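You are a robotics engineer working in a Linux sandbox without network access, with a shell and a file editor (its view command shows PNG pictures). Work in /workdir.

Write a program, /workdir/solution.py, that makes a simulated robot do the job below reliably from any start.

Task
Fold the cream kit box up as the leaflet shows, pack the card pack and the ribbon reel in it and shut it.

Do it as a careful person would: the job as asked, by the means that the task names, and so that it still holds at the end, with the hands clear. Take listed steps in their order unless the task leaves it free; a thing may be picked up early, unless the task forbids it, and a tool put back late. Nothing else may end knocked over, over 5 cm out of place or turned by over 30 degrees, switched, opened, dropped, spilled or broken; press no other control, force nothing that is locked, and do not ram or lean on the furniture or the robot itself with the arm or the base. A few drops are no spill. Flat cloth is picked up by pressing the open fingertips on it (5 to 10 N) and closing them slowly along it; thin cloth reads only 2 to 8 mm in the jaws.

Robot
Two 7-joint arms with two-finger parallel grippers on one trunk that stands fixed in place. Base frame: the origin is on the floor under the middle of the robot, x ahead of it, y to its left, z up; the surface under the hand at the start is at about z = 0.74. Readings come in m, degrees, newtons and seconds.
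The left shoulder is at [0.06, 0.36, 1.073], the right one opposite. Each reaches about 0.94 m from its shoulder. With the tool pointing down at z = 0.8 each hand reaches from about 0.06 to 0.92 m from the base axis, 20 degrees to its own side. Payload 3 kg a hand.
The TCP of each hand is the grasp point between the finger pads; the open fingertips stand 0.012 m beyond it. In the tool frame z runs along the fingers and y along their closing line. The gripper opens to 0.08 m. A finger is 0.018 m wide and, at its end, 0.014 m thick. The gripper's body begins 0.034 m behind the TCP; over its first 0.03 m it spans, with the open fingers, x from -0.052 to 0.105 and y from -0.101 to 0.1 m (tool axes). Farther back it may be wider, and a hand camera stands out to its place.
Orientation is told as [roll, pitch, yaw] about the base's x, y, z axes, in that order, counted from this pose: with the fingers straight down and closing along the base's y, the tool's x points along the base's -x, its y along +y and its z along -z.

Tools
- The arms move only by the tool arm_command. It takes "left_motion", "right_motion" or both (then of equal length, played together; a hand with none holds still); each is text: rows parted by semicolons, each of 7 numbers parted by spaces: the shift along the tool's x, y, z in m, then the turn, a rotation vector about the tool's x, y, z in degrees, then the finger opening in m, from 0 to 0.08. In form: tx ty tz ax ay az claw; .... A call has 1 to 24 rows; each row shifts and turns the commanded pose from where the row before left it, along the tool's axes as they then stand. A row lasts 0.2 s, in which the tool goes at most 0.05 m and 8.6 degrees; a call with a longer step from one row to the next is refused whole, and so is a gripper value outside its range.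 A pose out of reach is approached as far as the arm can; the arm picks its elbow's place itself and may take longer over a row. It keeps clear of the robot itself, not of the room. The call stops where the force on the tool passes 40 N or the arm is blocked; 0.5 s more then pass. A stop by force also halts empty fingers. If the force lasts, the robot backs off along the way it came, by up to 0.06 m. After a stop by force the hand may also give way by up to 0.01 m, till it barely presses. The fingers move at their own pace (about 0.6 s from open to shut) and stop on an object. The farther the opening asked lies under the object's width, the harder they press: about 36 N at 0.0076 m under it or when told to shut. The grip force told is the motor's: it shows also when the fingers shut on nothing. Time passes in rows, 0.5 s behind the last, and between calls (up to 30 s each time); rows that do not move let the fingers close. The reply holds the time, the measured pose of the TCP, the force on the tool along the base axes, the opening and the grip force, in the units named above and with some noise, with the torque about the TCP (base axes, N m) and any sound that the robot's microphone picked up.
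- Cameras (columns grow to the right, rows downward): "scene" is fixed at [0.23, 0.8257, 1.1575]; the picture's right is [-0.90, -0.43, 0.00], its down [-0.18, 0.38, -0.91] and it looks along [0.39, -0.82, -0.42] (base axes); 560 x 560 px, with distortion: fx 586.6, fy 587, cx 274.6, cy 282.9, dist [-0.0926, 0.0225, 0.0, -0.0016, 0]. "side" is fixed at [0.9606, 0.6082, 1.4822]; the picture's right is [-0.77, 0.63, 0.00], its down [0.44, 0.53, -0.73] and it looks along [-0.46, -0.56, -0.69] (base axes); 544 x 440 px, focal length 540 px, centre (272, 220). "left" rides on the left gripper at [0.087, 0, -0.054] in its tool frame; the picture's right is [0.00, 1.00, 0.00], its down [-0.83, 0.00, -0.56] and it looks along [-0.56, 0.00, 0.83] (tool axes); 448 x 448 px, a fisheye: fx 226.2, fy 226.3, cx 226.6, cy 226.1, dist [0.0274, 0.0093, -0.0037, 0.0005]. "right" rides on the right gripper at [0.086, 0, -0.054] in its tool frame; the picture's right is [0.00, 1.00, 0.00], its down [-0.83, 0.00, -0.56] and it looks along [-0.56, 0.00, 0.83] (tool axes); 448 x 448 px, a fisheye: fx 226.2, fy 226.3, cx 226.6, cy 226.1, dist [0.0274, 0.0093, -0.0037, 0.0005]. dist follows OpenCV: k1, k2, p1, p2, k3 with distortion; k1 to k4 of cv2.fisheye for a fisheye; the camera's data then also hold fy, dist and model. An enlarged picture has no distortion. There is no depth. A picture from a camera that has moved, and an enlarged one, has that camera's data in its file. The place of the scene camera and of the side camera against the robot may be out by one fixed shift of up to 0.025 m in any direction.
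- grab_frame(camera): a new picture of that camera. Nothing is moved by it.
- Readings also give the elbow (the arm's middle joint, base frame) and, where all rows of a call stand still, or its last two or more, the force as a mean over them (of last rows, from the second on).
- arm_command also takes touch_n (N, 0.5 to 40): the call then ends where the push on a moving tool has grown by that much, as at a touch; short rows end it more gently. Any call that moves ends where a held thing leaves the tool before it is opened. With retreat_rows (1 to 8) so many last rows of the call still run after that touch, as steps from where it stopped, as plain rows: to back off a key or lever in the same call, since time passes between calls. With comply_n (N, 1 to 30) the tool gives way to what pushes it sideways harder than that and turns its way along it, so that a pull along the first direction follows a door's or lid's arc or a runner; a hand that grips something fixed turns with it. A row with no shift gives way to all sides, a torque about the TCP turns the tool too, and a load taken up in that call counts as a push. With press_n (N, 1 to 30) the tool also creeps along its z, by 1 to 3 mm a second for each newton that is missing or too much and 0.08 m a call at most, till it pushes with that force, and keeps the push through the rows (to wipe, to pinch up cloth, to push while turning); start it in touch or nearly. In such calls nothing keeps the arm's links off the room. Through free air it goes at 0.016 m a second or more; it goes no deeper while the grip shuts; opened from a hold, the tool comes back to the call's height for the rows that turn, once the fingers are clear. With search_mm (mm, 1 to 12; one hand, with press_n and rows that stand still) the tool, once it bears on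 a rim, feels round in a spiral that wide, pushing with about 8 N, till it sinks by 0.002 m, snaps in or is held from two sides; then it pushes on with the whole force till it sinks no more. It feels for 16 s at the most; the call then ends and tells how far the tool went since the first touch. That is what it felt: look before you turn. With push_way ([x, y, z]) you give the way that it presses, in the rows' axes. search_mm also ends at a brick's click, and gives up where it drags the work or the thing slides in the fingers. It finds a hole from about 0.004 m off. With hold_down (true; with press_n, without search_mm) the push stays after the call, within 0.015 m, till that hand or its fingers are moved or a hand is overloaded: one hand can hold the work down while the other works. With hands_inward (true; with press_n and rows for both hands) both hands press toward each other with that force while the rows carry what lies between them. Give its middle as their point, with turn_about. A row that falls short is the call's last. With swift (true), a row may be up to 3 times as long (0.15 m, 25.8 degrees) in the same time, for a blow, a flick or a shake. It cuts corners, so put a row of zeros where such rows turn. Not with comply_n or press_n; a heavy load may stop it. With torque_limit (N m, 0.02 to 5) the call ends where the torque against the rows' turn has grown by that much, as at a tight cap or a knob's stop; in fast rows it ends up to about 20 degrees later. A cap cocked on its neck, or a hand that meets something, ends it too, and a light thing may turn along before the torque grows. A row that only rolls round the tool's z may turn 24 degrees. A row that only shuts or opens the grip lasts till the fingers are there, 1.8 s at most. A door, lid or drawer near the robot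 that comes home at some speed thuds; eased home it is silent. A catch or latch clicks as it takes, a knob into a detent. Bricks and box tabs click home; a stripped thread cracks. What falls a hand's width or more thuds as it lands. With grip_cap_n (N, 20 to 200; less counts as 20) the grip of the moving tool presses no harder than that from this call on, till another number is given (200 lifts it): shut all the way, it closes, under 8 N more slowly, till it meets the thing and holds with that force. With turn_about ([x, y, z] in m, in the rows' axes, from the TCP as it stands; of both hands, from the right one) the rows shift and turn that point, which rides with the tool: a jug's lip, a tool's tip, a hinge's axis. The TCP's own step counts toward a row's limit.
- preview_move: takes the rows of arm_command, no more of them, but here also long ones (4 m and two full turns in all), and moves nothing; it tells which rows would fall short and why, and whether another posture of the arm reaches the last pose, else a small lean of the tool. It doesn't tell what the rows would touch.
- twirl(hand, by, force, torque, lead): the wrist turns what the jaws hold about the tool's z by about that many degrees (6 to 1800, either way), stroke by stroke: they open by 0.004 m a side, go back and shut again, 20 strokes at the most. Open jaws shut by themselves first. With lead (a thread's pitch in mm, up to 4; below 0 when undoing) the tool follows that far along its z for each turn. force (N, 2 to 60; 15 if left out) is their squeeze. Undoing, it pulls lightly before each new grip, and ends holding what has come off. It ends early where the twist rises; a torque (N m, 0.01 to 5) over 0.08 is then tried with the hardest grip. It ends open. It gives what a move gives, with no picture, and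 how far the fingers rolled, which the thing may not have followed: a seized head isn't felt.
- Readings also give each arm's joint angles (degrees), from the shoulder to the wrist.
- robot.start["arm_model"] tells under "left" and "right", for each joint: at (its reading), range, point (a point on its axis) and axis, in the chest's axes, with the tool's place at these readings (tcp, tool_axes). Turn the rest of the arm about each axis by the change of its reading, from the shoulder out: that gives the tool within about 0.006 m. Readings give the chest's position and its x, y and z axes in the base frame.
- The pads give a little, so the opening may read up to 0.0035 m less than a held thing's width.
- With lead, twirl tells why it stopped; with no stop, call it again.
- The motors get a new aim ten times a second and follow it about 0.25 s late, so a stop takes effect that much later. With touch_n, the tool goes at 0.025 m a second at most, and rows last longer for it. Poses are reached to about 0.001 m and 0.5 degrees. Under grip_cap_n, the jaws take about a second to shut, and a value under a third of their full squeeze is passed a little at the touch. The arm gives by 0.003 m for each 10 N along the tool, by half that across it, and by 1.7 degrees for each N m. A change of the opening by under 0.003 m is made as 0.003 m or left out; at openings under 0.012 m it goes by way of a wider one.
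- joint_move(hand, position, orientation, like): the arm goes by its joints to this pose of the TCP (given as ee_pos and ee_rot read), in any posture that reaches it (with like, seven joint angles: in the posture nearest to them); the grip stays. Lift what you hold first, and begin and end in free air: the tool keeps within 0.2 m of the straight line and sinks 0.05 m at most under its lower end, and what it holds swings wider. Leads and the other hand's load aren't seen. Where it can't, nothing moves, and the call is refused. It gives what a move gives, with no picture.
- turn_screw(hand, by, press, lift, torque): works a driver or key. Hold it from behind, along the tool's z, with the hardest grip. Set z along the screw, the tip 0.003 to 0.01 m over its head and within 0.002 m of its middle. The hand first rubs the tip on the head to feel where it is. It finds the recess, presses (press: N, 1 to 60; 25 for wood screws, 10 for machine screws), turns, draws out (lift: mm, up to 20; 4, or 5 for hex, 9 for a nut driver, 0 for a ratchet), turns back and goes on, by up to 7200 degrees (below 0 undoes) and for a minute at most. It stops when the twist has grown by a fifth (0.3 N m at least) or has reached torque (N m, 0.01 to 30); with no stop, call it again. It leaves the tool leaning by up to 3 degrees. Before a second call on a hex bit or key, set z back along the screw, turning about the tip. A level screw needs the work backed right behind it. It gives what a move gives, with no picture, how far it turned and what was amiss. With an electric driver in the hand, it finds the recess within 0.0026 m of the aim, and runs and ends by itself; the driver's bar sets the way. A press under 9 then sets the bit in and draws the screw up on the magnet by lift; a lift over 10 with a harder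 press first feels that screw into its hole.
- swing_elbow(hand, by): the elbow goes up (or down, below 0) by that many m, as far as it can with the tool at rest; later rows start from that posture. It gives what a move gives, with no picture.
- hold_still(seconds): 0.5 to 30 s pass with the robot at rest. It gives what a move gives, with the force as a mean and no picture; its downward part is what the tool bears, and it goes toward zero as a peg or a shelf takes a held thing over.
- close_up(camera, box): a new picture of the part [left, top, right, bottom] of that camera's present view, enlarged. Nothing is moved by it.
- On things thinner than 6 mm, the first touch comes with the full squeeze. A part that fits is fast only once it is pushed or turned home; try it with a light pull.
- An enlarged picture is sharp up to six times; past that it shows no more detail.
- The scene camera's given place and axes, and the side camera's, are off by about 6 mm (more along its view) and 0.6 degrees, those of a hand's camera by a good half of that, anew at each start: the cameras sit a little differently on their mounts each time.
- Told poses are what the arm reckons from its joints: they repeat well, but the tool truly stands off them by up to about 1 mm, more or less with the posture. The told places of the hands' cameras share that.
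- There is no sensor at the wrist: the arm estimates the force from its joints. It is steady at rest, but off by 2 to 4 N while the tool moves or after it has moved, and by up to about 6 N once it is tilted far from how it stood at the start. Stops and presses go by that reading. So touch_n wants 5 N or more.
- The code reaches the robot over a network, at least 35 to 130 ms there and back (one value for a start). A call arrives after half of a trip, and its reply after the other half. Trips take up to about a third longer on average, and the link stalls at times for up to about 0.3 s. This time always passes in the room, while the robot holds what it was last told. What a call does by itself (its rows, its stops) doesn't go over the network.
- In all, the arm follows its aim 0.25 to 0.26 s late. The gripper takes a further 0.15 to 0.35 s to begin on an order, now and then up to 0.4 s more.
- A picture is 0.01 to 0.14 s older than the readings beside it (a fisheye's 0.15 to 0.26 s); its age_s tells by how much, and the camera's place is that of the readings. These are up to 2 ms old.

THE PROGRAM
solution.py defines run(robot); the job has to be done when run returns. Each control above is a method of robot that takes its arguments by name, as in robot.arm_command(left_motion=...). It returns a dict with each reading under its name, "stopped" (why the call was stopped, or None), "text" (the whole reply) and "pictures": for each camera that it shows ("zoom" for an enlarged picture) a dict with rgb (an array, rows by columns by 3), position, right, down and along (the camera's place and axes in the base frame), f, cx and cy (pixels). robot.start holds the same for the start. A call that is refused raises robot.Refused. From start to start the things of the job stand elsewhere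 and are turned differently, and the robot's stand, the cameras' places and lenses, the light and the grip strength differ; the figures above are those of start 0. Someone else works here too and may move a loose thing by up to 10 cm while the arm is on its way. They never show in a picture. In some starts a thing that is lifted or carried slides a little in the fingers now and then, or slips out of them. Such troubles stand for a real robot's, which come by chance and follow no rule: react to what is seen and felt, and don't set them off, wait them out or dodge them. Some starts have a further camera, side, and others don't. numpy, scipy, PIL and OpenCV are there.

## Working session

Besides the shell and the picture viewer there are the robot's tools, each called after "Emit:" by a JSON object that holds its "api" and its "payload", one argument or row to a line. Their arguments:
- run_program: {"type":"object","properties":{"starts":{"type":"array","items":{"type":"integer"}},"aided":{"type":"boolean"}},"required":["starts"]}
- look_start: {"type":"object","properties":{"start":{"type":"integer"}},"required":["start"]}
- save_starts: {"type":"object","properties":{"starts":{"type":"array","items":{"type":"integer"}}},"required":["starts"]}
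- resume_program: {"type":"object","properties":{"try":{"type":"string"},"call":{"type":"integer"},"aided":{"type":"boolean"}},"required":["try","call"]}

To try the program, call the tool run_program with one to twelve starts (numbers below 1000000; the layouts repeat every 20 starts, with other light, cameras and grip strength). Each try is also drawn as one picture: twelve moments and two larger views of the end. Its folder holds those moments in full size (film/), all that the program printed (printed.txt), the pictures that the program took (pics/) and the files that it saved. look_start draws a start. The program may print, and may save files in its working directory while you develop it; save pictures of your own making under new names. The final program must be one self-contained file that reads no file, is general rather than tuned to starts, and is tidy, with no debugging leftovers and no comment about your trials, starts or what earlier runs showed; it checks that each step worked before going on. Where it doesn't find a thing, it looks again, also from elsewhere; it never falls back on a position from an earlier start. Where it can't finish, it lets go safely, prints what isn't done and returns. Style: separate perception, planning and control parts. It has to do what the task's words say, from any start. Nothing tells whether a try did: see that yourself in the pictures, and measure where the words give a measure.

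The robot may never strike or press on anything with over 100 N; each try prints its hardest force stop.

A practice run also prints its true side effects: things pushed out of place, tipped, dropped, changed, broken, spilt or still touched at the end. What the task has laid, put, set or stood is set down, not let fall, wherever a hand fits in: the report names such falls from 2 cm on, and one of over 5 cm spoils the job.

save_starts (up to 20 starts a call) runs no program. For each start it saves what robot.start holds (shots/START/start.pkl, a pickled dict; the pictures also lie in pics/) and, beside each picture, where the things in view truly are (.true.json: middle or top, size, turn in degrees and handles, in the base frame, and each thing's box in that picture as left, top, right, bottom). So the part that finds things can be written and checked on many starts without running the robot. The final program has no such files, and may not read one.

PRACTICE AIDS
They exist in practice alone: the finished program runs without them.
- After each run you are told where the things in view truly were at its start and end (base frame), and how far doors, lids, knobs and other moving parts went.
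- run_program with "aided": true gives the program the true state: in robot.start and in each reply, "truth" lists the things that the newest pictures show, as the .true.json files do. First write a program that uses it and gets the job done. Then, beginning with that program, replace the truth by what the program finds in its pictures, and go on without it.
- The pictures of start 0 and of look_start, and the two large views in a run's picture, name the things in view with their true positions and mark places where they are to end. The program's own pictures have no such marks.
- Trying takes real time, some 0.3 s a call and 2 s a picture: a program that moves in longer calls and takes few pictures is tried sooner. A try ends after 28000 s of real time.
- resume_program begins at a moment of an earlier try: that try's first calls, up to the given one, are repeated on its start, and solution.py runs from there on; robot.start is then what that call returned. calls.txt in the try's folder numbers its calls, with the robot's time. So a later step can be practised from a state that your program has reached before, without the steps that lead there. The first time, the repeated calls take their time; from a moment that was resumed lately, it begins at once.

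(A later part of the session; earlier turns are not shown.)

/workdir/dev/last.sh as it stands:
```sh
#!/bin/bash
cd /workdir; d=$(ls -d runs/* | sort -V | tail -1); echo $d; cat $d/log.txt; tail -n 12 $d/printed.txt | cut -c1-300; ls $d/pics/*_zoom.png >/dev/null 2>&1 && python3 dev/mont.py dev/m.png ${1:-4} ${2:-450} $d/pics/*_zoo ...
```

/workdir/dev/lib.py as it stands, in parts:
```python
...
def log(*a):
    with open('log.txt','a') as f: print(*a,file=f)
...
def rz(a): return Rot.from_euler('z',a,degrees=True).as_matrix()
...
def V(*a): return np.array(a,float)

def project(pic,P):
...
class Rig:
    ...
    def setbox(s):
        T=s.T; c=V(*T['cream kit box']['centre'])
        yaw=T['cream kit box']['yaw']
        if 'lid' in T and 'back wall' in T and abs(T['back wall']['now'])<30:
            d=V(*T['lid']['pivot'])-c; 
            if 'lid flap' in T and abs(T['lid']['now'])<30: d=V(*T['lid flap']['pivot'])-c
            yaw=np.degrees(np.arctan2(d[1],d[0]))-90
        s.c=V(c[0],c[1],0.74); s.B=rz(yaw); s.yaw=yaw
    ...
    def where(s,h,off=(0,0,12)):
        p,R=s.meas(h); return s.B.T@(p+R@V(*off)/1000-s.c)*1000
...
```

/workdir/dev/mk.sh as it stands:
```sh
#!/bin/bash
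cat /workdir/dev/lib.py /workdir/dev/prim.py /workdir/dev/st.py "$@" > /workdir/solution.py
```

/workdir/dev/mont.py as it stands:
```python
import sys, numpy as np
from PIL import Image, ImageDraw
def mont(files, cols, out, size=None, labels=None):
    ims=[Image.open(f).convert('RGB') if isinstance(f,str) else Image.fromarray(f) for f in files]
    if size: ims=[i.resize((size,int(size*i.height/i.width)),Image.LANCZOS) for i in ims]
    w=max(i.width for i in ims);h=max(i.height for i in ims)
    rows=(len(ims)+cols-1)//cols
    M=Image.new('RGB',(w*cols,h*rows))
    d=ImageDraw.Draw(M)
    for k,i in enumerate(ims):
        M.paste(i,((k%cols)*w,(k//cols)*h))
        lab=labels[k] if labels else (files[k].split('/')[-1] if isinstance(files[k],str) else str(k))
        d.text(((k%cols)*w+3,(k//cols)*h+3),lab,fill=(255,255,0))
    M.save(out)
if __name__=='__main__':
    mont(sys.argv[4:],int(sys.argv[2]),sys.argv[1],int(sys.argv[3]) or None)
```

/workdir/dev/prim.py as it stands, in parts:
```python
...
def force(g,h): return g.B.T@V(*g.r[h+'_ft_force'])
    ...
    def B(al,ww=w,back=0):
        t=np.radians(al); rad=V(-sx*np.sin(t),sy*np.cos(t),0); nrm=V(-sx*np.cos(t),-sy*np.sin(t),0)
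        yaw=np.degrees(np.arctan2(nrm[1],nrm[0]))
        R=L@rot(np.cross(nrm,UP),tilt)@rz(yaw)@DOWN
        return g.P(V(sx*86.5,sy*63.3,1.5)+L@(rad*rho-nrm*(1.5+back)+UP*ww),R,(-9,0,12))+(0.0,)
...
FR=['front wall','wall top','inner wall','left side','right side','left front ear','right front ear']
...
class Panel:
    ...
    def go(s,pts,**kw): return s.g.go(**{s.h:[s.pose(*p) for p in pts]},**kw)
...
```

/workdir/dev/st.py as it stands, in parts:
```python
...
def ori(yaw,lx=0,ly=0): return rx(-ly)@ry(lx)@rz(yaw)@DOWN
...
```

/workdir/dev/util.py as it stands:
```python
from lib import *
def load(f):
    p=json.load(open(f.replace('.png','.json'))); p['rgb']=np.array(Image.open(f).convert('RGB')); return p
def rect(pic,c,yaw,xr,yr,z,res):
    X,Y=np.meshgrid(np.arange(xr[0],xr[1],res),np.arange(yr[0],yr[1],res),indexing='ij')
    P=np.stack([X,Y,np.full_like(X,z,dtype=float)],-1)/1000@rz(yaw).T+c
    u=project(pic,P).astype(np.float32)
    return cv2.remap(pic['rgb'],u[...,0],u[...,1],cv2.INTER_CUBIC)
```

View /workdir/dev/m.png

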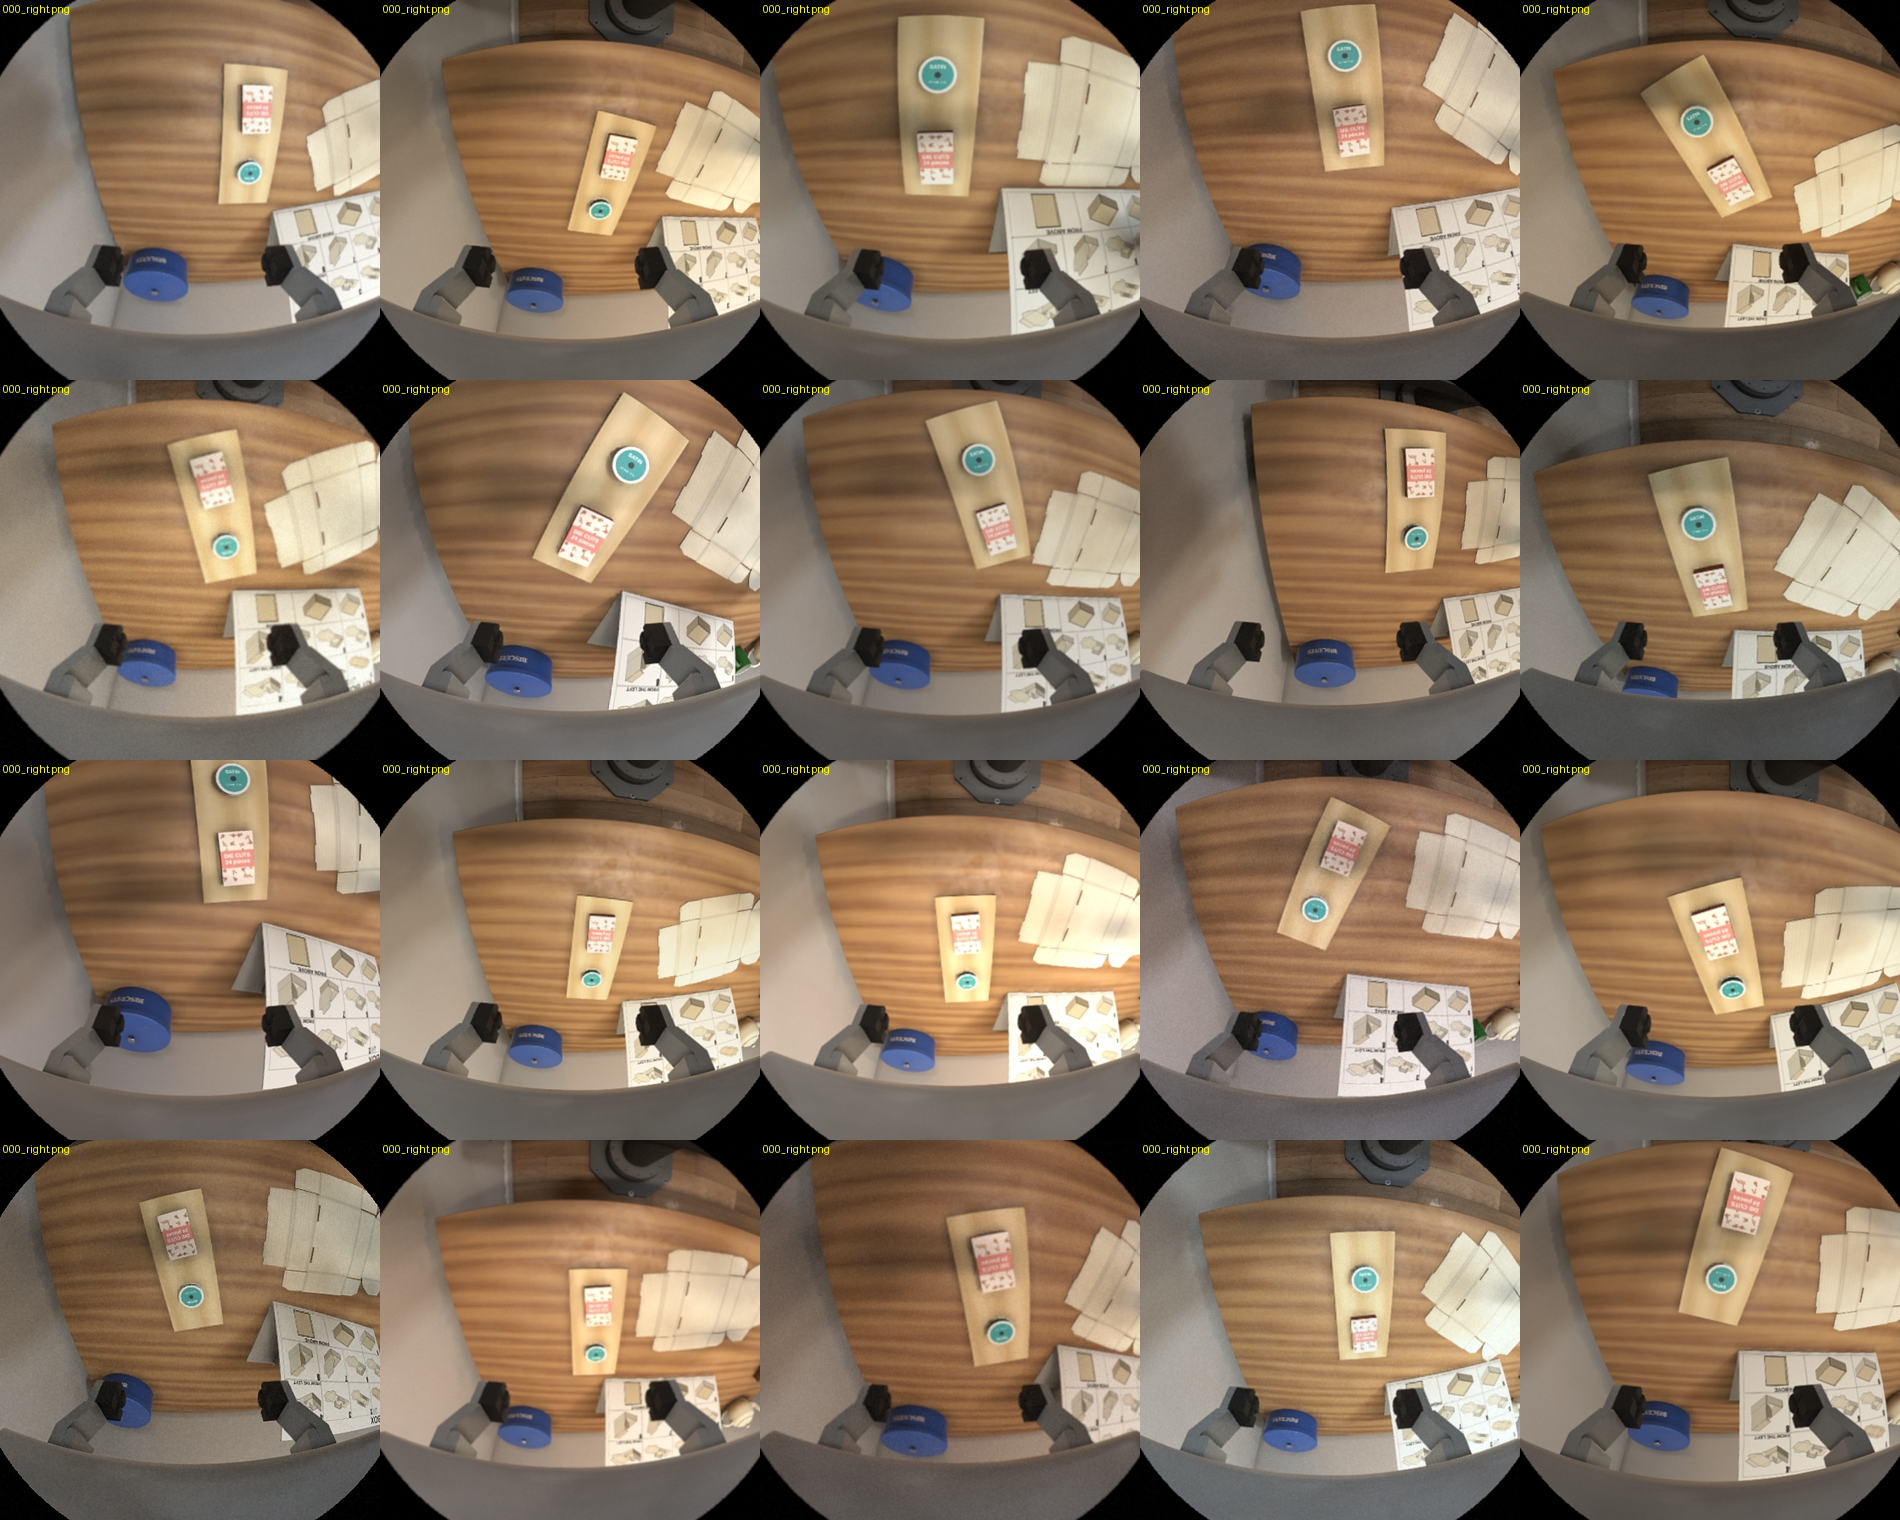

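```bash
cd /workdir/dev; cat > /tmp/mos.py <<'E'
import sys; sys.path.insert(0,'/workdir/dev')
from util import *
from mont import mont
ims=[]
for s in range(20):
    xs=np.arange(0.1,1.1,0.004); ys=np.arange(0.8,-0.75,-0.004)
    X,Y=np.meshgrid(xs[::-1],ys,indexing='ij'); P=np.stack([X,Y,np.full_like(X,0.74)],-1)
    out=np.zeros(X.shape+(3,),np.uint8); best=np.full(X.shape,-1.0)
    for cam in ('left','right'):
        p=load(f'/workdir/shots/{s}/pics/000_{cam}.png'); u=project(p,P).astype(np.float32)
        im=cv2.remap(p['rgb'],u[...,0],u[...,1],cv2.INTER_LINEAR)
        d=P-p['position']; w=-d[...,2]/np.linalg.norm(d,axis=-1); ok=(u[...,1]>0)&(u[...,1]<370)&(u[...,0]>0)&(u[...,0]<447)&(im.sum(-1)>20)
        m=ok&(w>best); out[m]=im[m]; best[m]=w[m]
    for x in (0.2,0.4,0.6,0.8): out[int((1.1-x)/0.004),::4]=(0,255,255)
    for y in (-0.4,0,0.4): out[::4,int((0.8-y)/0.004)]=(0,255,255)
    ims.append(out)
mont(ims,5,'/workdir/dev/m.png')
E
python3 /tmp/mos.py
cat > e19.py <<'E'
def run(robot):
    g=Rig(robot); g.setbox()
    def show(tag): log(f"{tag:8s}#{g.n} FL{force(g,'left')} FR{force(g,'right')} zL{g.where('left')[2]:.1f} zR{g.where('right')[2]:.1f}",np.round(g.B.T@(V(*g.T['cream kit box']['centre'])-g.c)*1000)[:2],g.T['cream kit box']['yaw'])
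    RL=ori(0,0,12); RR=ori(0,0,-12)
    def both(dx,dy,a,z):
        out=[]
        for p,R in (((0,190,z),RL),((0,-60,z),RR)):
            out.append(g.P(rz(a)@(V(*p)-V(0,65,0))+V(dx,65+dy,0),rz(a)@R)+(0.0,))
        return dict(left=out[0],right=out[1])
    g.go(**both(0,0,0,150)); g.go(**both(0,0,0,12),tail=2); show('above')
    g.go(**both(0,0,0,2.5),step=0.004,tail=2); show('press')
    def path(a,b,z,n=8):
        P=[both(*(V(*a)+(V(*b)-V(*a))*u),z) for u in np.linspace(0,1,n+1)[1:]]
        g.go(left=[p['left'] for p in P],right=[p['right'] for p in P],tail=2); show(str(b))
    path((0,0,0),(0,60,0),2.5); path((0,60,0),(-60,60,0),2.5); path((-60,60,0),(-60,60,-20),2.5)
    g.go(**both(-60,60,-20,0),step=0.004,tail=2); show('press')
    path((-60,60,-20),(-60,60,0),0); path((-60,60,0),(0,60,0),0)
    g.go(**both(0,60,0,20),step=0.01,tail=2); show('up')
E
./mk.sh e19.py; cd ..; python3 dev/dry.py 16
```

```text
(no output)
```

View /workdir/dev/m.png

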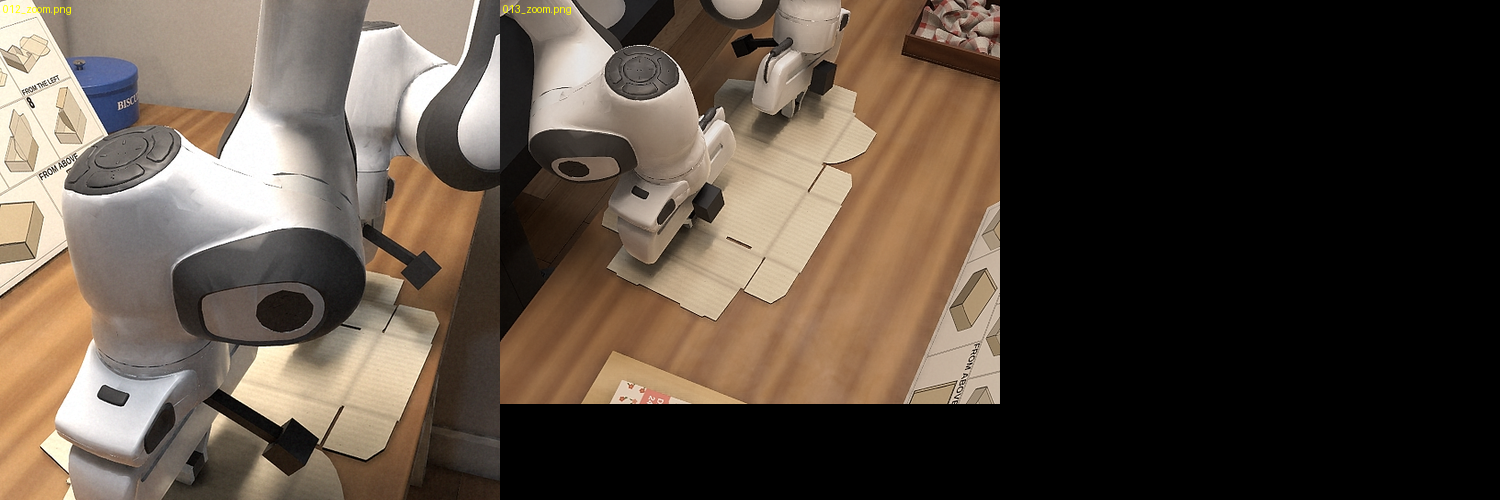

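Emit:
{"api": "run_program", "payload": {
  "starts": [16],
  "aided": true
}}

```text
start 16: the program ran to its end; ended at 16 s after 10 calls; force stops 1, the hardest at 40 N; side effects: kitbox front is still touched; kitbox lid is still touched; picture: runs/050_start16/film.png
truly, at the start (base frame, m): cream kit box middle [0.537, 0.017, 0.741], turned 4.0 degrees; card pack middle [0.539, -0.259, 0.756], turned -85.0 degrees; cream kit box inside top [0.536, 0.019, 0.743], turned 4.0 degrees; ribbon reel middle [0.669, -0.255, 0.756], turned -88.0 degrees; cream kit box right back ear middle [0.643, 0.117, 0.741], turned to 0.0 degrees (shut 90.0, open 0.0); cream kit box right lid wing middle [0.625, 0.208, 0.741], turned to 0.0 degrees (shut 90.0, open 0.0); cream kit box right side middle [0.649, 0.025, 0.741], turned to -0.0 degrees (shut 90.0, open 0.0); cream kit box back wall middle [0.53, 0.11, 0.741], turned to -0.0 degrees (shut 90.0, open 0.0); cream kit box lid middle [0.524, 0.198, 0.741], turned to -0.0 degrees (shut 90.0, open 0.0); leaflet middle [0.888, -0.013, 0.873], turned -93.0 degrees; cream kit box right front ear middle [0.656, -0.067, 0.741], turned to -0.0 degrees (shut 90.0, open 0.0); cream kit box lid flap middle [0.519, 0.281, 0.741], turned to 0.0 degrees (shut 90.0, open 0.0); goods board middle [0.609, -0.257, 0.744], turned -88.0 degrees; cream kit box left back ear middle [0.417, 0.102, 0.741], turned to 0.0 degrees (shut 90.0, open 0.0); cream kit box front wall middle [0.543, -0.076, 0.741], turned to -0.0 degrees (shut 90.0, open 0.0); cream kit box left lid wing middle [0.423, 0.194, 0.741], turned to 0.0 degrees (shut 90.0, open 0.0)
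truly, at the end (base frame, m): cream kit box middle [0.48, 0.07, 0.742], turned -4.0 degrees; card pack middle [0.539, -0.259, 0.756], turned -85.0 degrees; cream kit box inside top [0.48, 0.072, 0.743], turned -4.0 degrees; ribbon reel middle [0.669, -0.255, 0.756], turned -88.0 degrees; cream kit box lid middle [0.493, 0.251, 0.741], turned to 0.2 degrees (shut 90.0, open 0.0); cream kit box front wall middle [0.473, -0.023, 0.741], turned to 0.1 degrees (shut 90.0, open 0.0); cream kit box lid flap middle [0.499, 0.334, 0.742], turned to 0.2 degrees (shut 90.0, open 0.0); cream kit box wall top middle [0.471, -0.053, 0.741], turned to 0.1 degrees (shut 90.0, open 0.0); cream kit box left front ear middle [0.36, -0.014, 0.742], turned to 0.3 degrees (shut 90.0, open 0.0); cream kit box inner wall middle [0.469, -0.082, 0.742], turned to 0.0 degrees (shut 90.0, open 0.0); cream kit box left lid wing middle [0.392, 0.261, 0.742], turned to 0.4 degrees (shut 90.0, open 0.0); cream kit box back wall middle [0.487, 0.163, 0.742], turned to -0.3 degrees (shut 90.0, open 0.0); cream kit box left side middle [0.367, 0.078, 0.742], turned to 0.1 degrees (shut 90.0, open 0.0); cream kit box right lid wing middle [0.594, 0.246, 0.742], turned to 0.2 degrees (shut 90.0, open 0.0); cream kit box right front ear middle [0.586, -0.03, 0.742], turned to 0.3 degrees (shut 90.0, open 0.0); cream kit box left back ear middle [0.374, 0.171, 0.742], turned to -0.0 degrees (shut 90.0, open 0.0)
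truly, parts that move: cream kit box right back ear turns from 90 (shut) to 0 (open) degrees: 0 at the start, 0 to 0 on the way, 0 at the end; cream kit box right lid wing turns from 90 (shut) to 0 (open) degrees: 0 at the start, 0 to 0.2 on the way, 0.2 at the end; cream kit box right side turns from 90 (shut) to 0 (open) degrees: -0 at the start, -0 to 0.1 on the way, 0.1 at the end; cream kit box back wall turns from 90 (shut) to 0 (open) degrees: -0 at the start, -0.3 to -0 on the way, -0.3 at the end; cream kit box lid turns from 90 (shut) to 0 (open) degrees: -0 at the start, -0 to 0.2 on the way, 0.2 at the end; cream kit box right front ear turns from 90 (shut) to 0 (open) degrees: -0 at the start, -0 to 0.3 on the way, 0.3 at the end; cream kit box lid flap turns from 90 (shut) to 0 (open) degrees: 0 at the start, 0 to 0.2 on the way, 0.2 at the end; cream kit box left back ear turns from 90 (shut) to 0 (open) degrees: 0 at the start, 0 to 0 on the way, -0 at the end
```

```bash
cd /workdir; dev/last.sh 3 500 | cut -c1-190
```

```text
runs/050_start16
above   #2 FL[-0.5  1.7  0. ] FR[ 0.2 -1.1  0.5] zL11.5 zR11.2 [0. 0.] 4.0
press   #3 FL[-3.9  1.1  7.5] FR[-0.7  0.1  5.6] zL5.0 zR5.0 [0. 0.] 4.0
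(0, 60, 0)#4 FL[-2.8 -2.1  7.3] FR[ 0.4 -4.4  8.2] zL5.0 zR4.5 [ 3. 54.] 4.0
(-60, 60, 0)#5 FL[2.2 1.3 6.6] FR[ 2.  -1.9  6.9] zL5.3 zR4.4 [-48.  57.] 4.0
(-60, 60, -20)#6 FL[-3.7  3.7  6.2] FR[ 2.7 -2.5  8.8] zL5.1 zR4.8 [-61.  55.] -10.0
press   #7 FL[-5.7  3.3 12. ] FR[ 3.1 -1.3 12.4] zL4.6 zR4.5 [-61.  55.] -10.0
ABORT stopped in row 5 (right hand): the force on the tool passed its limit at 40 N (the readings are from after the stop); the commanded pose is now the measured one [-2.9, 24.9, 15.2, 145.
abort      #8 t=16 L [-30.3 247.7   5.6] e[30.1 -2.4  5.7] F[-2.3  0.2  3.5] R [-87.9   6.7   6.4] e[-28.4   6.8   6.4] F[-0.9  2.5  4.1] box[-54  56   2] y-4 t0
```

```bash
cd /workdir/dev; cat > e19.py <<'E'
def run(robot):
    g=Rig(robot); g.setbox()
    def show(tag): log(f"{tag:14s}#{g.n} FL{force(g,'left')} FR{force(g,'right')} zL{g.where('left')[2]:.1f} zR{g.where('right')[2]:.1f}",np.round(g.B.T@(V(*g.T['cream kit box']['centre'])-g.c)*1000)[:2],g.T['cream kit box']['yaw'])
    for RL,RR,gap,z in ((ori(0),ori(0),0.0,1.0),(ori(-90,0,12),ori(90,0,-12),0.06,2.5)):
        def both(dx,dy,a,z):
            out=[]
            for p,R in (((0,205,z),RL),((0,-25,z),RR)):
                out.append(g.P(rz(a)@V(*p)+V(dx,dy,0),rz(a)@R)+(gap,))
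            return dict(left=out[0],right=out[1])
        g.go(**both(0,0,0,150)); g.go(**both(0,0,0,12),tail=2); show('above')
        g.go(**both(0,0,0,z),step=0.004,tail=2); show('press')
        def path(a,b,n=8):
            P=[both(*(V(*a)+(V(*b)-V(*a))*u),z) for u in np.linspace(0,1,n+1)[1:]]
            g.go(left=[p['left'] for p in P],right=[p['right'] for p in P],tail=2); show(str(b))
        path((0,0,0),(0,60,0)); path((0,60,0),(-60,60,0)); path((-60,60,0),(-60,60,-20)); path((-60,60,-20),(-60,60,0),20); path((-60,60,0),(0,0,0),20)
        g.go(**both(0,0,0,20),step=0.01,tail=2); g.go(**both(0,0,0,150)); show('up'); g.setbox()
E
sed -i 's/g.go(\*\*both(0,0,0,150)); g.go/g.go(**both(0,0,0,150)); g.show("a"); g.go/' e19.py; ./mk.sh e19.py; cd ..; python3 dev/dry.py 16
```

```text
a            t=2 hands(26, 'bar', 'bar') arms(85, 'bar', 'l7') lim(27, 'r', 4) err0 wall-0.47
a            t=28 hands(26, 'bar', 'bar') arms(83, 'w6', 'bar') lim(22, 'l', 4) err0 wall-0.44
```

Emit:
{"api": "run_program", "payload": {
  "starts": [16],
  "aided": true
}}

```text
start 16: the program ran to its end; ended at 8 s after 6 calls; force stops 1, the hardest at 40 N; side effects: kitbox is still touched; kitbox lid is still touched; picture: runs/051_start16/film.png
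truly, at the start (base frame, m): cream kit box middle [0.537, 0.017, 0.741], turned 4.0 degrees; card pack middle [0.539, -0.259, 0.756], turned -85.0 degrees; cream kit box inside top [0.536, 0.019, 0.743], turned 4.0 degrees; ribbon reel middle [0.669, -0.255, 0.756], turned -88.0 degrees; cream kit box right back ear middle [0.643, 0.117, 0.741], turned to 0.0 degrees (shut 90.0, open 0.0); cream kit box right lid wing middle [0.625, 0.208, 0.741], turned to 0.0 degrees (shut 90.0, open 0.0); cream kit box right side middle [0.649, 0.025, 0.741], turned to -0.0 degrees (shut 90.0, open 0.0); cream kit box back wall middle [0.53, 0.11, 0.741], turned to -0.0 degrees (shut 90.0, open 0.0); cream kit box lid middle [0.524, 0.198, 0.741], turned to -0.0 degrees (shut 90.0, open 0.0); leaflet middle [0.888, -0.013, 0.873], turned -93.0 degrees; cream kit box right front ear middle [0.656, -0.067, 0.741], turned to -0.0 degrees (shut 90.0, open 0.0); cream kit box lid flap middle [0.519, 0.281, 0.741], turned to 0.0 degrees (shut 90.0, open 0.0); goods board middle [0.609, -0.257, 0.744], turned -88.0 degrees; cream kit box left back ear middle [0.417, 0.102, 0.741], turned to 0.0 degrees (shut 90.0, open 0.0); cream kit box front wall middle [0.543, -0.076, 0.741], turned to -0.0 degrees (shut 90.0, open 0.0); cream kit box left lid wing middle [0.423, 0.194, 0.741], turned to 0.0 degrees (shut 90.0, open 0.0)
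truly, at the end (base frame, m): cream kit box middle [0.536, 0.062, 0.741], turned 4.0 degrees; card pack middle [0.539, -0.259, 0.756], turned -85.0 degrees; cream kit box inside top [0.536, 0.063, 0.743], turned 4.0 degrees; ribbon reel middle [0.669, -0.255, 0.756], turned -88.0 degrees; cream kit box lid middle [0.524, 0.243, 0.742], turned to -0.1 degrees (shut 90.0, open 0.0); cream kit box lid flap middle [0.519, 0.326, 0.742], turned to 0.1 degrees (shut 90.0, open 0.0); cream kit box front wall middle [0.542, -0.031, 0.741], turned to -0.0 degrees (shut 90.0, open 0.0); cream kit box left lid wing middle [0.423, 0.239, 0.742], turned to 0.1 degrees (shut 90.0, open 0.0); cream kit box back wall middle [0.53, 0.155, 0.742], turned to 0.1 degrees (shut 90.0, open 0.0); cream kit box wall top middle [0.544, -0.061, 0.742], turned to 0.0 degrees (shut 90.0, open 0.0); cream kit box right lid wing middle [0.626, 0.252, 0.742], turned to 0.1 degrees (shut 90.0, open 0.0); cream kit box left side middle [0.423, 0.055, 0.742], turned to 0.1 degrees (shut 90.0, open 0.0); cream kit box right side middle [0.649, 0.069, 0.742], turned to 0.1 degrees (shut 90.0, open 0.0); cream kit box left front ear middle [0.429, -0.038, 0.742], turned to 0.0 degrees (shut 90.0, open 0.0); cream kit box inner wall middle [0.546, -0.091, 0.742], turned to 0.0 degrees (shut 90.0, open 0.0); cream kit box right front ear middle [0.655, -0.023, 0.742], turned to 0.1 degrees (shut 90.0, open 0.0)
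truly, parts that move: cream kit box right back ear turns from 90 (shut) to 0 (open) degrees: 0 at the start, 0 to 0 on the way, 0 at the end; cream kit box right lid wing turns from 90 (shut) to 0 (open) degrees: 0 at the start, 0 to 0.1 on the way, 0.1 at the end; cream kit box right side turns from 90 (shut) to 0 (open) degrees: -0 at the start, -0 to 0.1 on the way, 0.1 at the end; cream kit box back wall turns from 90 (shut) to 0 (open) degrees: -0 at the start, -0 to 0.1 on the way, 0.1 at the end; cream kit box lid turns from 90 (shut) to 0 (open) degrees: -0 at the start, -0.2 to -0 on the way, -0.1 at the end; cream kit box right front ear turns from 90 (shut) to 0 (open) degrees: -0 at the start, -0 to 0.1 on the way, 0.1 at the end; cream kit box lid flap turns from 90 (shut) to 0 (open) degrees: 0 at the start, 0 to 0.1 on the way, 0.1 at the end; cream kit box left back ear turns from 90 (shut) to 0 (open) degrees: 0 at the start, 0 to 0 on the way, 0 at the end
```

```bash
cd /workdir; dev/last.sh 3 500 | cut -c1-190
```

```text
runs/051_start16
a          #1 t=3 L [ -0.2 204.6 150.5] e[-0.3 -0.4  0.5] F[-1.3 -0.3 -1.4] R [  0.6 -25.2 149.9] e[ 0.6 -0.2 -0.1] F[-1.3 -0.2 -0.2] box[0 0 1] y4 t0
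above         #2 FL[-1.   0.8  0.3] FR[-0.8 -1.8  0. ] zL11.8 zR11.3 [0. 0.] 4.0
press         #3 FL[-2.9  1.9  6.3] FR[ 0.  -2.5  4.4] zL3.1 zR2.8 [0. 0.] 4.0
ABORT stopped in row 9 (right hand): the force on the tool passed its limit at 40 N (the readings are from after the stop); the commanded pose is now the measured one [8.5, 26.5, 1.3, 141.0,
abort      #4 t=8 L [  0.1 260.2   3.1] e[ 0.1 -4.8  2.1] F[-0.9  1.2 -0.3] R [ 0.5 29.9  2.7] e[ 0.5 -5.1  1.7] F[-0.2 -1.9  0.3] box[ 2 45  1] y4 t0
```

```bash
cd /workdir/dev; cat > e19.py <<'E'
def run(robot):
    g=Rig(robot); g.setbox()
    def show(tag): log(f"{tag:14s}#{g.n} FL{force(g,'left')} FR{force(g,'right')} zL{g.where('left')[2]:.1f} zR{g.where('right')[2]:.1f}",np.round(g.B.T@(V(*g.T['cream kit box']['centre'])-g.c)*1000)[:2],g.T['cream kit box']['yaw'])
    for RL,RR,gap,z in ((ori(-90,0,12),ori(90,0,-12),0.06,3.0),(ori(-90,0,12),ori(90,0,-12),0.06,1.0),(ori(0),ori(0),0.0,1.0)):
        def both(dx,dy,a,z):
            out=[]
            for p,R in (((0,205,z),RL),((0,-25,z),RR)):
                out.append(g.P(rz(a)@V(*p)+V(dx,dy,0),rz(a)@R)+(gap,))
            return dict(left=out[0],right=out[1])
        g.go(**both(0,0,0,150)); g.show("a"); g.go(**both(0,0,0,12),tail=2); show('above')
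        g.go(**both(0,0,0,z),step=0.004,tail=2); show('press')
        def path(a,b,n=22):
            P=[both(*(V(*a)+(V(*b)-V(*a))*u),z) for u in np.linspace(0,1,n+1)[1:]]
            g.go(left=[p['left'] for p in P],right=[p['right'] for p in P],tail=2); show(str(b))
        path((0,0,0),(0,60,0)); path((0,60,0),(-60,60,0)); path((-60,60,0),(-60,60,-20)); path((-60,60,-20),(-60,60,0),20); path((-60,60,0),(0,0,0),30)
        g.go(**both(0,0,0,20),step=0.01,tail=2); g.go(**both(0,0,0,150)); show('up'); g.setbox()
E
./mk.sh e19.py
```

```text
(no output)
```

Emit:
{"api": "run_program", "payload": {
  "starts": [16],
  "aided": true
}}

```text
start 16: the program ran to its end; ended at 82 s after 28 calls; force stops 1, the hardest at 40 N; side effects: kitbox is still touched; picture: runs/052_start16/film.png
truly, at the start (base frame, m): cream kit box middle [0.537, 0.017, 0.741], turned 4.0 degrees; card pack middle [0.539, -0.259, 0.756], turned -85.0 degrees; cream kit box inside top [0.536, 0.019, 0.743], turned 4.0 degrees; ribbon reel middle [0.669, -0.255, 0.756], turned -88.0 degrees; cream kit box right back ear middle [0.643, 0.117, 0.741], turned to 0.0 degrees (shut 90.0, open 0.0); cream kit box right lid wing middle [0.625, 0.208, 0.741], turned to 0.0 degrees (shut 90.0, open 0.0); cream kit box right side middle [0.649, 0.025, 0.741], turned to -0.0 degrees (shut 90.0, open 0.0); cream kit box back wall middle [0.53, 0.11, 0.741], turned to -0.0 degrees (shut 90.0, open 0.0); cream kit box lid middle [0.524, 0.198, 0.741], turned to -0.0 degrees (shut 90.0, open 0.0); leaflet middle [0.888, -0.013, 0.873], turned -93.0 degrees; cream kit box right front ear middle [0.656, -0.067, 0.741], turned to -0.0 degrees (shut 90.0, open 0.0); cream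 kit box lid flap middle [0.519, 0.281, 0.741], turned to 0.0 degrees (shut 90.0, open 0.0); goods board middle [0.609, -0.257, 0.744], turned -88.0 degrees; cream kit box left back ear middle [0.417, 0.102, 0.741], turned to 0.0 degrees (shut 90.0, open 0.0); cream kit box front wall middle [0.543, -0.076, 0.741], turned to -0.0 degrees (shut 90.0, open 0.0); cream kit box left lid wing middle [0.423, 0.194, 0.741], turned to 0.0 degrees (shut 90.0, open 0.0)
truly, at the end (base frame, m): cream kit box middle [0.562, 0.048, 0.741], turned 7.0 degrees; card pack middle [0.539, -0.259, 0.756], turned -85.0 degrees; cream kit box inside top [0.562, 0.05, 0.743], turned 7.0 degrees; ribbon reel middle [0.669, -0.255, 0.756], turned -88.0 degrees; cream kit box lid middle [0.541, 0.228, 0.742], turned to -0.0 degrees (shut 90.0, open 0.0); cream kit box lid flap middle [0.532, 0.311, 0.742], turned to 0.1 degrees (shut 90.0, open 0.0); cream kit box front wall middle [0.572, -0.045, 0.742], turned to 0.0 degrees (shut 90.0, open 0.0); cream kit box right lid wing middle [0.642, 0.243, 0.742], turned to 0.1 degrees (shut 90.0, open 0.0); cream kit box wall top middle [0.576, -0.074, 0.742], turned to 0.0 degrees (shut 90.0, open 0.0); cream kit box left lid wing middle [0.44, 0.22, 0.742], turned to 0.1 degrees (shut 90.0, open 0.0); cream kit box back wall middle [0.551, 0.141, 0.741], turned to 0.0 degrees (shut 90.0, open 0.0); cream kit box right side middle [0.674, 0.061, 0.742], turned to 0.1 degrees (shut 90.0, open 0.0); cream kit box left side middle [0.449, 0.035, 0.742], turned to 0.1 degrees (shut 90.0, open 0.0); cream kit box right front ear middle [0.685, -0.031, 0.742], turned to 0.0 degrees (shut 90.0, open 0.0); cream kit box inner wall middle [0.579, -0.104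, 0.742], turned to -0.0 degrees (shut 90.0, open 0.0); cream kit box left front ear middle [0.46, -0.057, 0.742], turned to 0.0 degrees (shut 90.0, open 0.0)
truly, parts that move: cream kit box right back ear turns from 90 (shut) to 0 (open) degrees: 0 at the start, 0 to 0 on the way, 0 at the end; cream kit box right lid wing turns from 90 (shut) to 0 (open) degrees: 0 at the start, 0 to 0.1 on the way, 0.1 at the end; cream kit box right side turns from 90 (shut) to 0 (open) degrees: -0 at the start, -0 to 0.1 on the way, 0.1 at the end; cream kit box back wall turns from 90 (shut) to 0 (open) degrees: -0 at the start, -0 to -0 on the way, 0 at the end; cream kit box lid turns from 90 (shut) to 0 (open) degrees: -0 at the start, -0 to -0 on the way, -0 at the end; cream kit box right front ear turns from 90 (shut) to 0 (open) degrees: -0 at the start, -0 to -0 on the way, 0 at the end; cream kit box lid flap turns from 90 (shut) to 0 (open) degrees: 0 at the start, 0 to 0.1 on the way, 0.1 at the end; cream kit box left back ear turns from 90 (shut) to 0 (open) degrees: 0 at the start, 0 to 0.1 on the way, 0.1 at the end
```

```bash
cd /workdir; dev/last.sh 3 500 | cut -c1-150 | grep -v '^a '
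```

```text
runs/052_start16
above         #2 FL[-1.7  2.1 -0.1] FR[ 1.8 -0.4  0.8] zL12.0 zR12.3 [0. 0.] 4.0
press         #3 FL[-1.2  0.8  4.1] FR[ 2.3 -0.2  2.9] zL4.9 zR4.4 [0. 0.] 4.0
(0, 60, 0)    #4 FL[ 0.7 -0.5  3.6] FR[-0.5 -3.3  8.3] zL4.9 zR4.5 [ 2. 51.] 4.0
(-60, 60, 0)  #5 FL[0.9 0.9 2.8] FR[2.5 0.1 6.3] zL5.0 zR4.5 [-36.  53.] 4.0
(-60, 60, -20)#6 FL[-2.   1.6  2.1] FR[ 3.2 -0.   6.5] zL4.8 zR4.5 [-38.  50.] -2.0
(-60, 60, 0)  #7 FL[1.1 2.  2.4] FR[-0.7 -0.2  4.7] zL5.1 zR4.3 [-35.  54.] 5.0
(0, 0, 0)     #9 FL[-0.8  2.3 -1.1] FR[-3.1  0.9  5.1] zL5.0 zR4.4 [11.  7.] 5.0
up            #11 FL[-0.6  1.  -1.4] FR[ 2.1 -0.9  0.3] zL151.4 zR149.7 [11.  7.] 5.0
above         #13 FL[-0.5  0.9 -0.7] FR[0.1 0.1 0.3] zL13.8 zR11.1 [0. 0.] 5.0
press         #14 FL[-3.   1.8  3.8] FR[-0.9 -1.2  8.9] zL4.9 zR4.3 [0. 0.] 5.0
(0, 60, 0)    #15 FL[-1.8 -1.1  7. ] FR[-0.6 -7.6 12.1] zL4.8 zR4.5 [ 3. 55.] 5.0
(-60, 60, 0)  #16 FL[3.  1.  5.3] FR[ 4.4 -0.4 10.3] zL4.9 zR4.3 [-37.  58.] 7.0
(-60, 60, -20)#17 FL[-4.8  3.6  5.5] FR[ 2.2 -1.9 13. ] zL4.7 zR4.4 [-36.  56.] -4.0
(-60, 60, 0)  #18 FL[2.6 0.5 5.2] FR[-4.6 -0.9 13.5] zL4.7 zR4.3 [-36.  60.] 6.0
(0, 0, 0)     #20 FL[-3.6  3.4  1.2] FR[-5.5  1.5 12.7] zL4.8 zR4.5 [15. 11.] 7.0
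up            #22 FL[-0.9  2.2 -1.2] FR[-0.1 -0.2 -0.7] zL153.2 zR147.3 [15. 10.] 7.0
above         #24 FL[-0.9  0.9 -0.7] FR[-0.8 -0.4 -0.5] zL14.7 zR10.2 [0. 0.] 7.0
press         #25 FL[-1.8  1.4 -0.6] FR[-1.4 -2.7  8. ] zL3.4 zR2.7 [ 1. -0.] 7.0
ABORT stopped in row 9 (right hand): the force on the tool passed its limit at 40 N (the readings are from after the stop); the commanded pose is now 
abort      #26 t=82 L [  3.2 226.4   3.8] e[  3.2 -38.6   2.8] F[-0.9  1.1  0.2] R [ 4.4 -6.   2.7] e[  4.4 -41.    1.7] F[ 0.3 -2.1  4.4] box[ 2 12  
```

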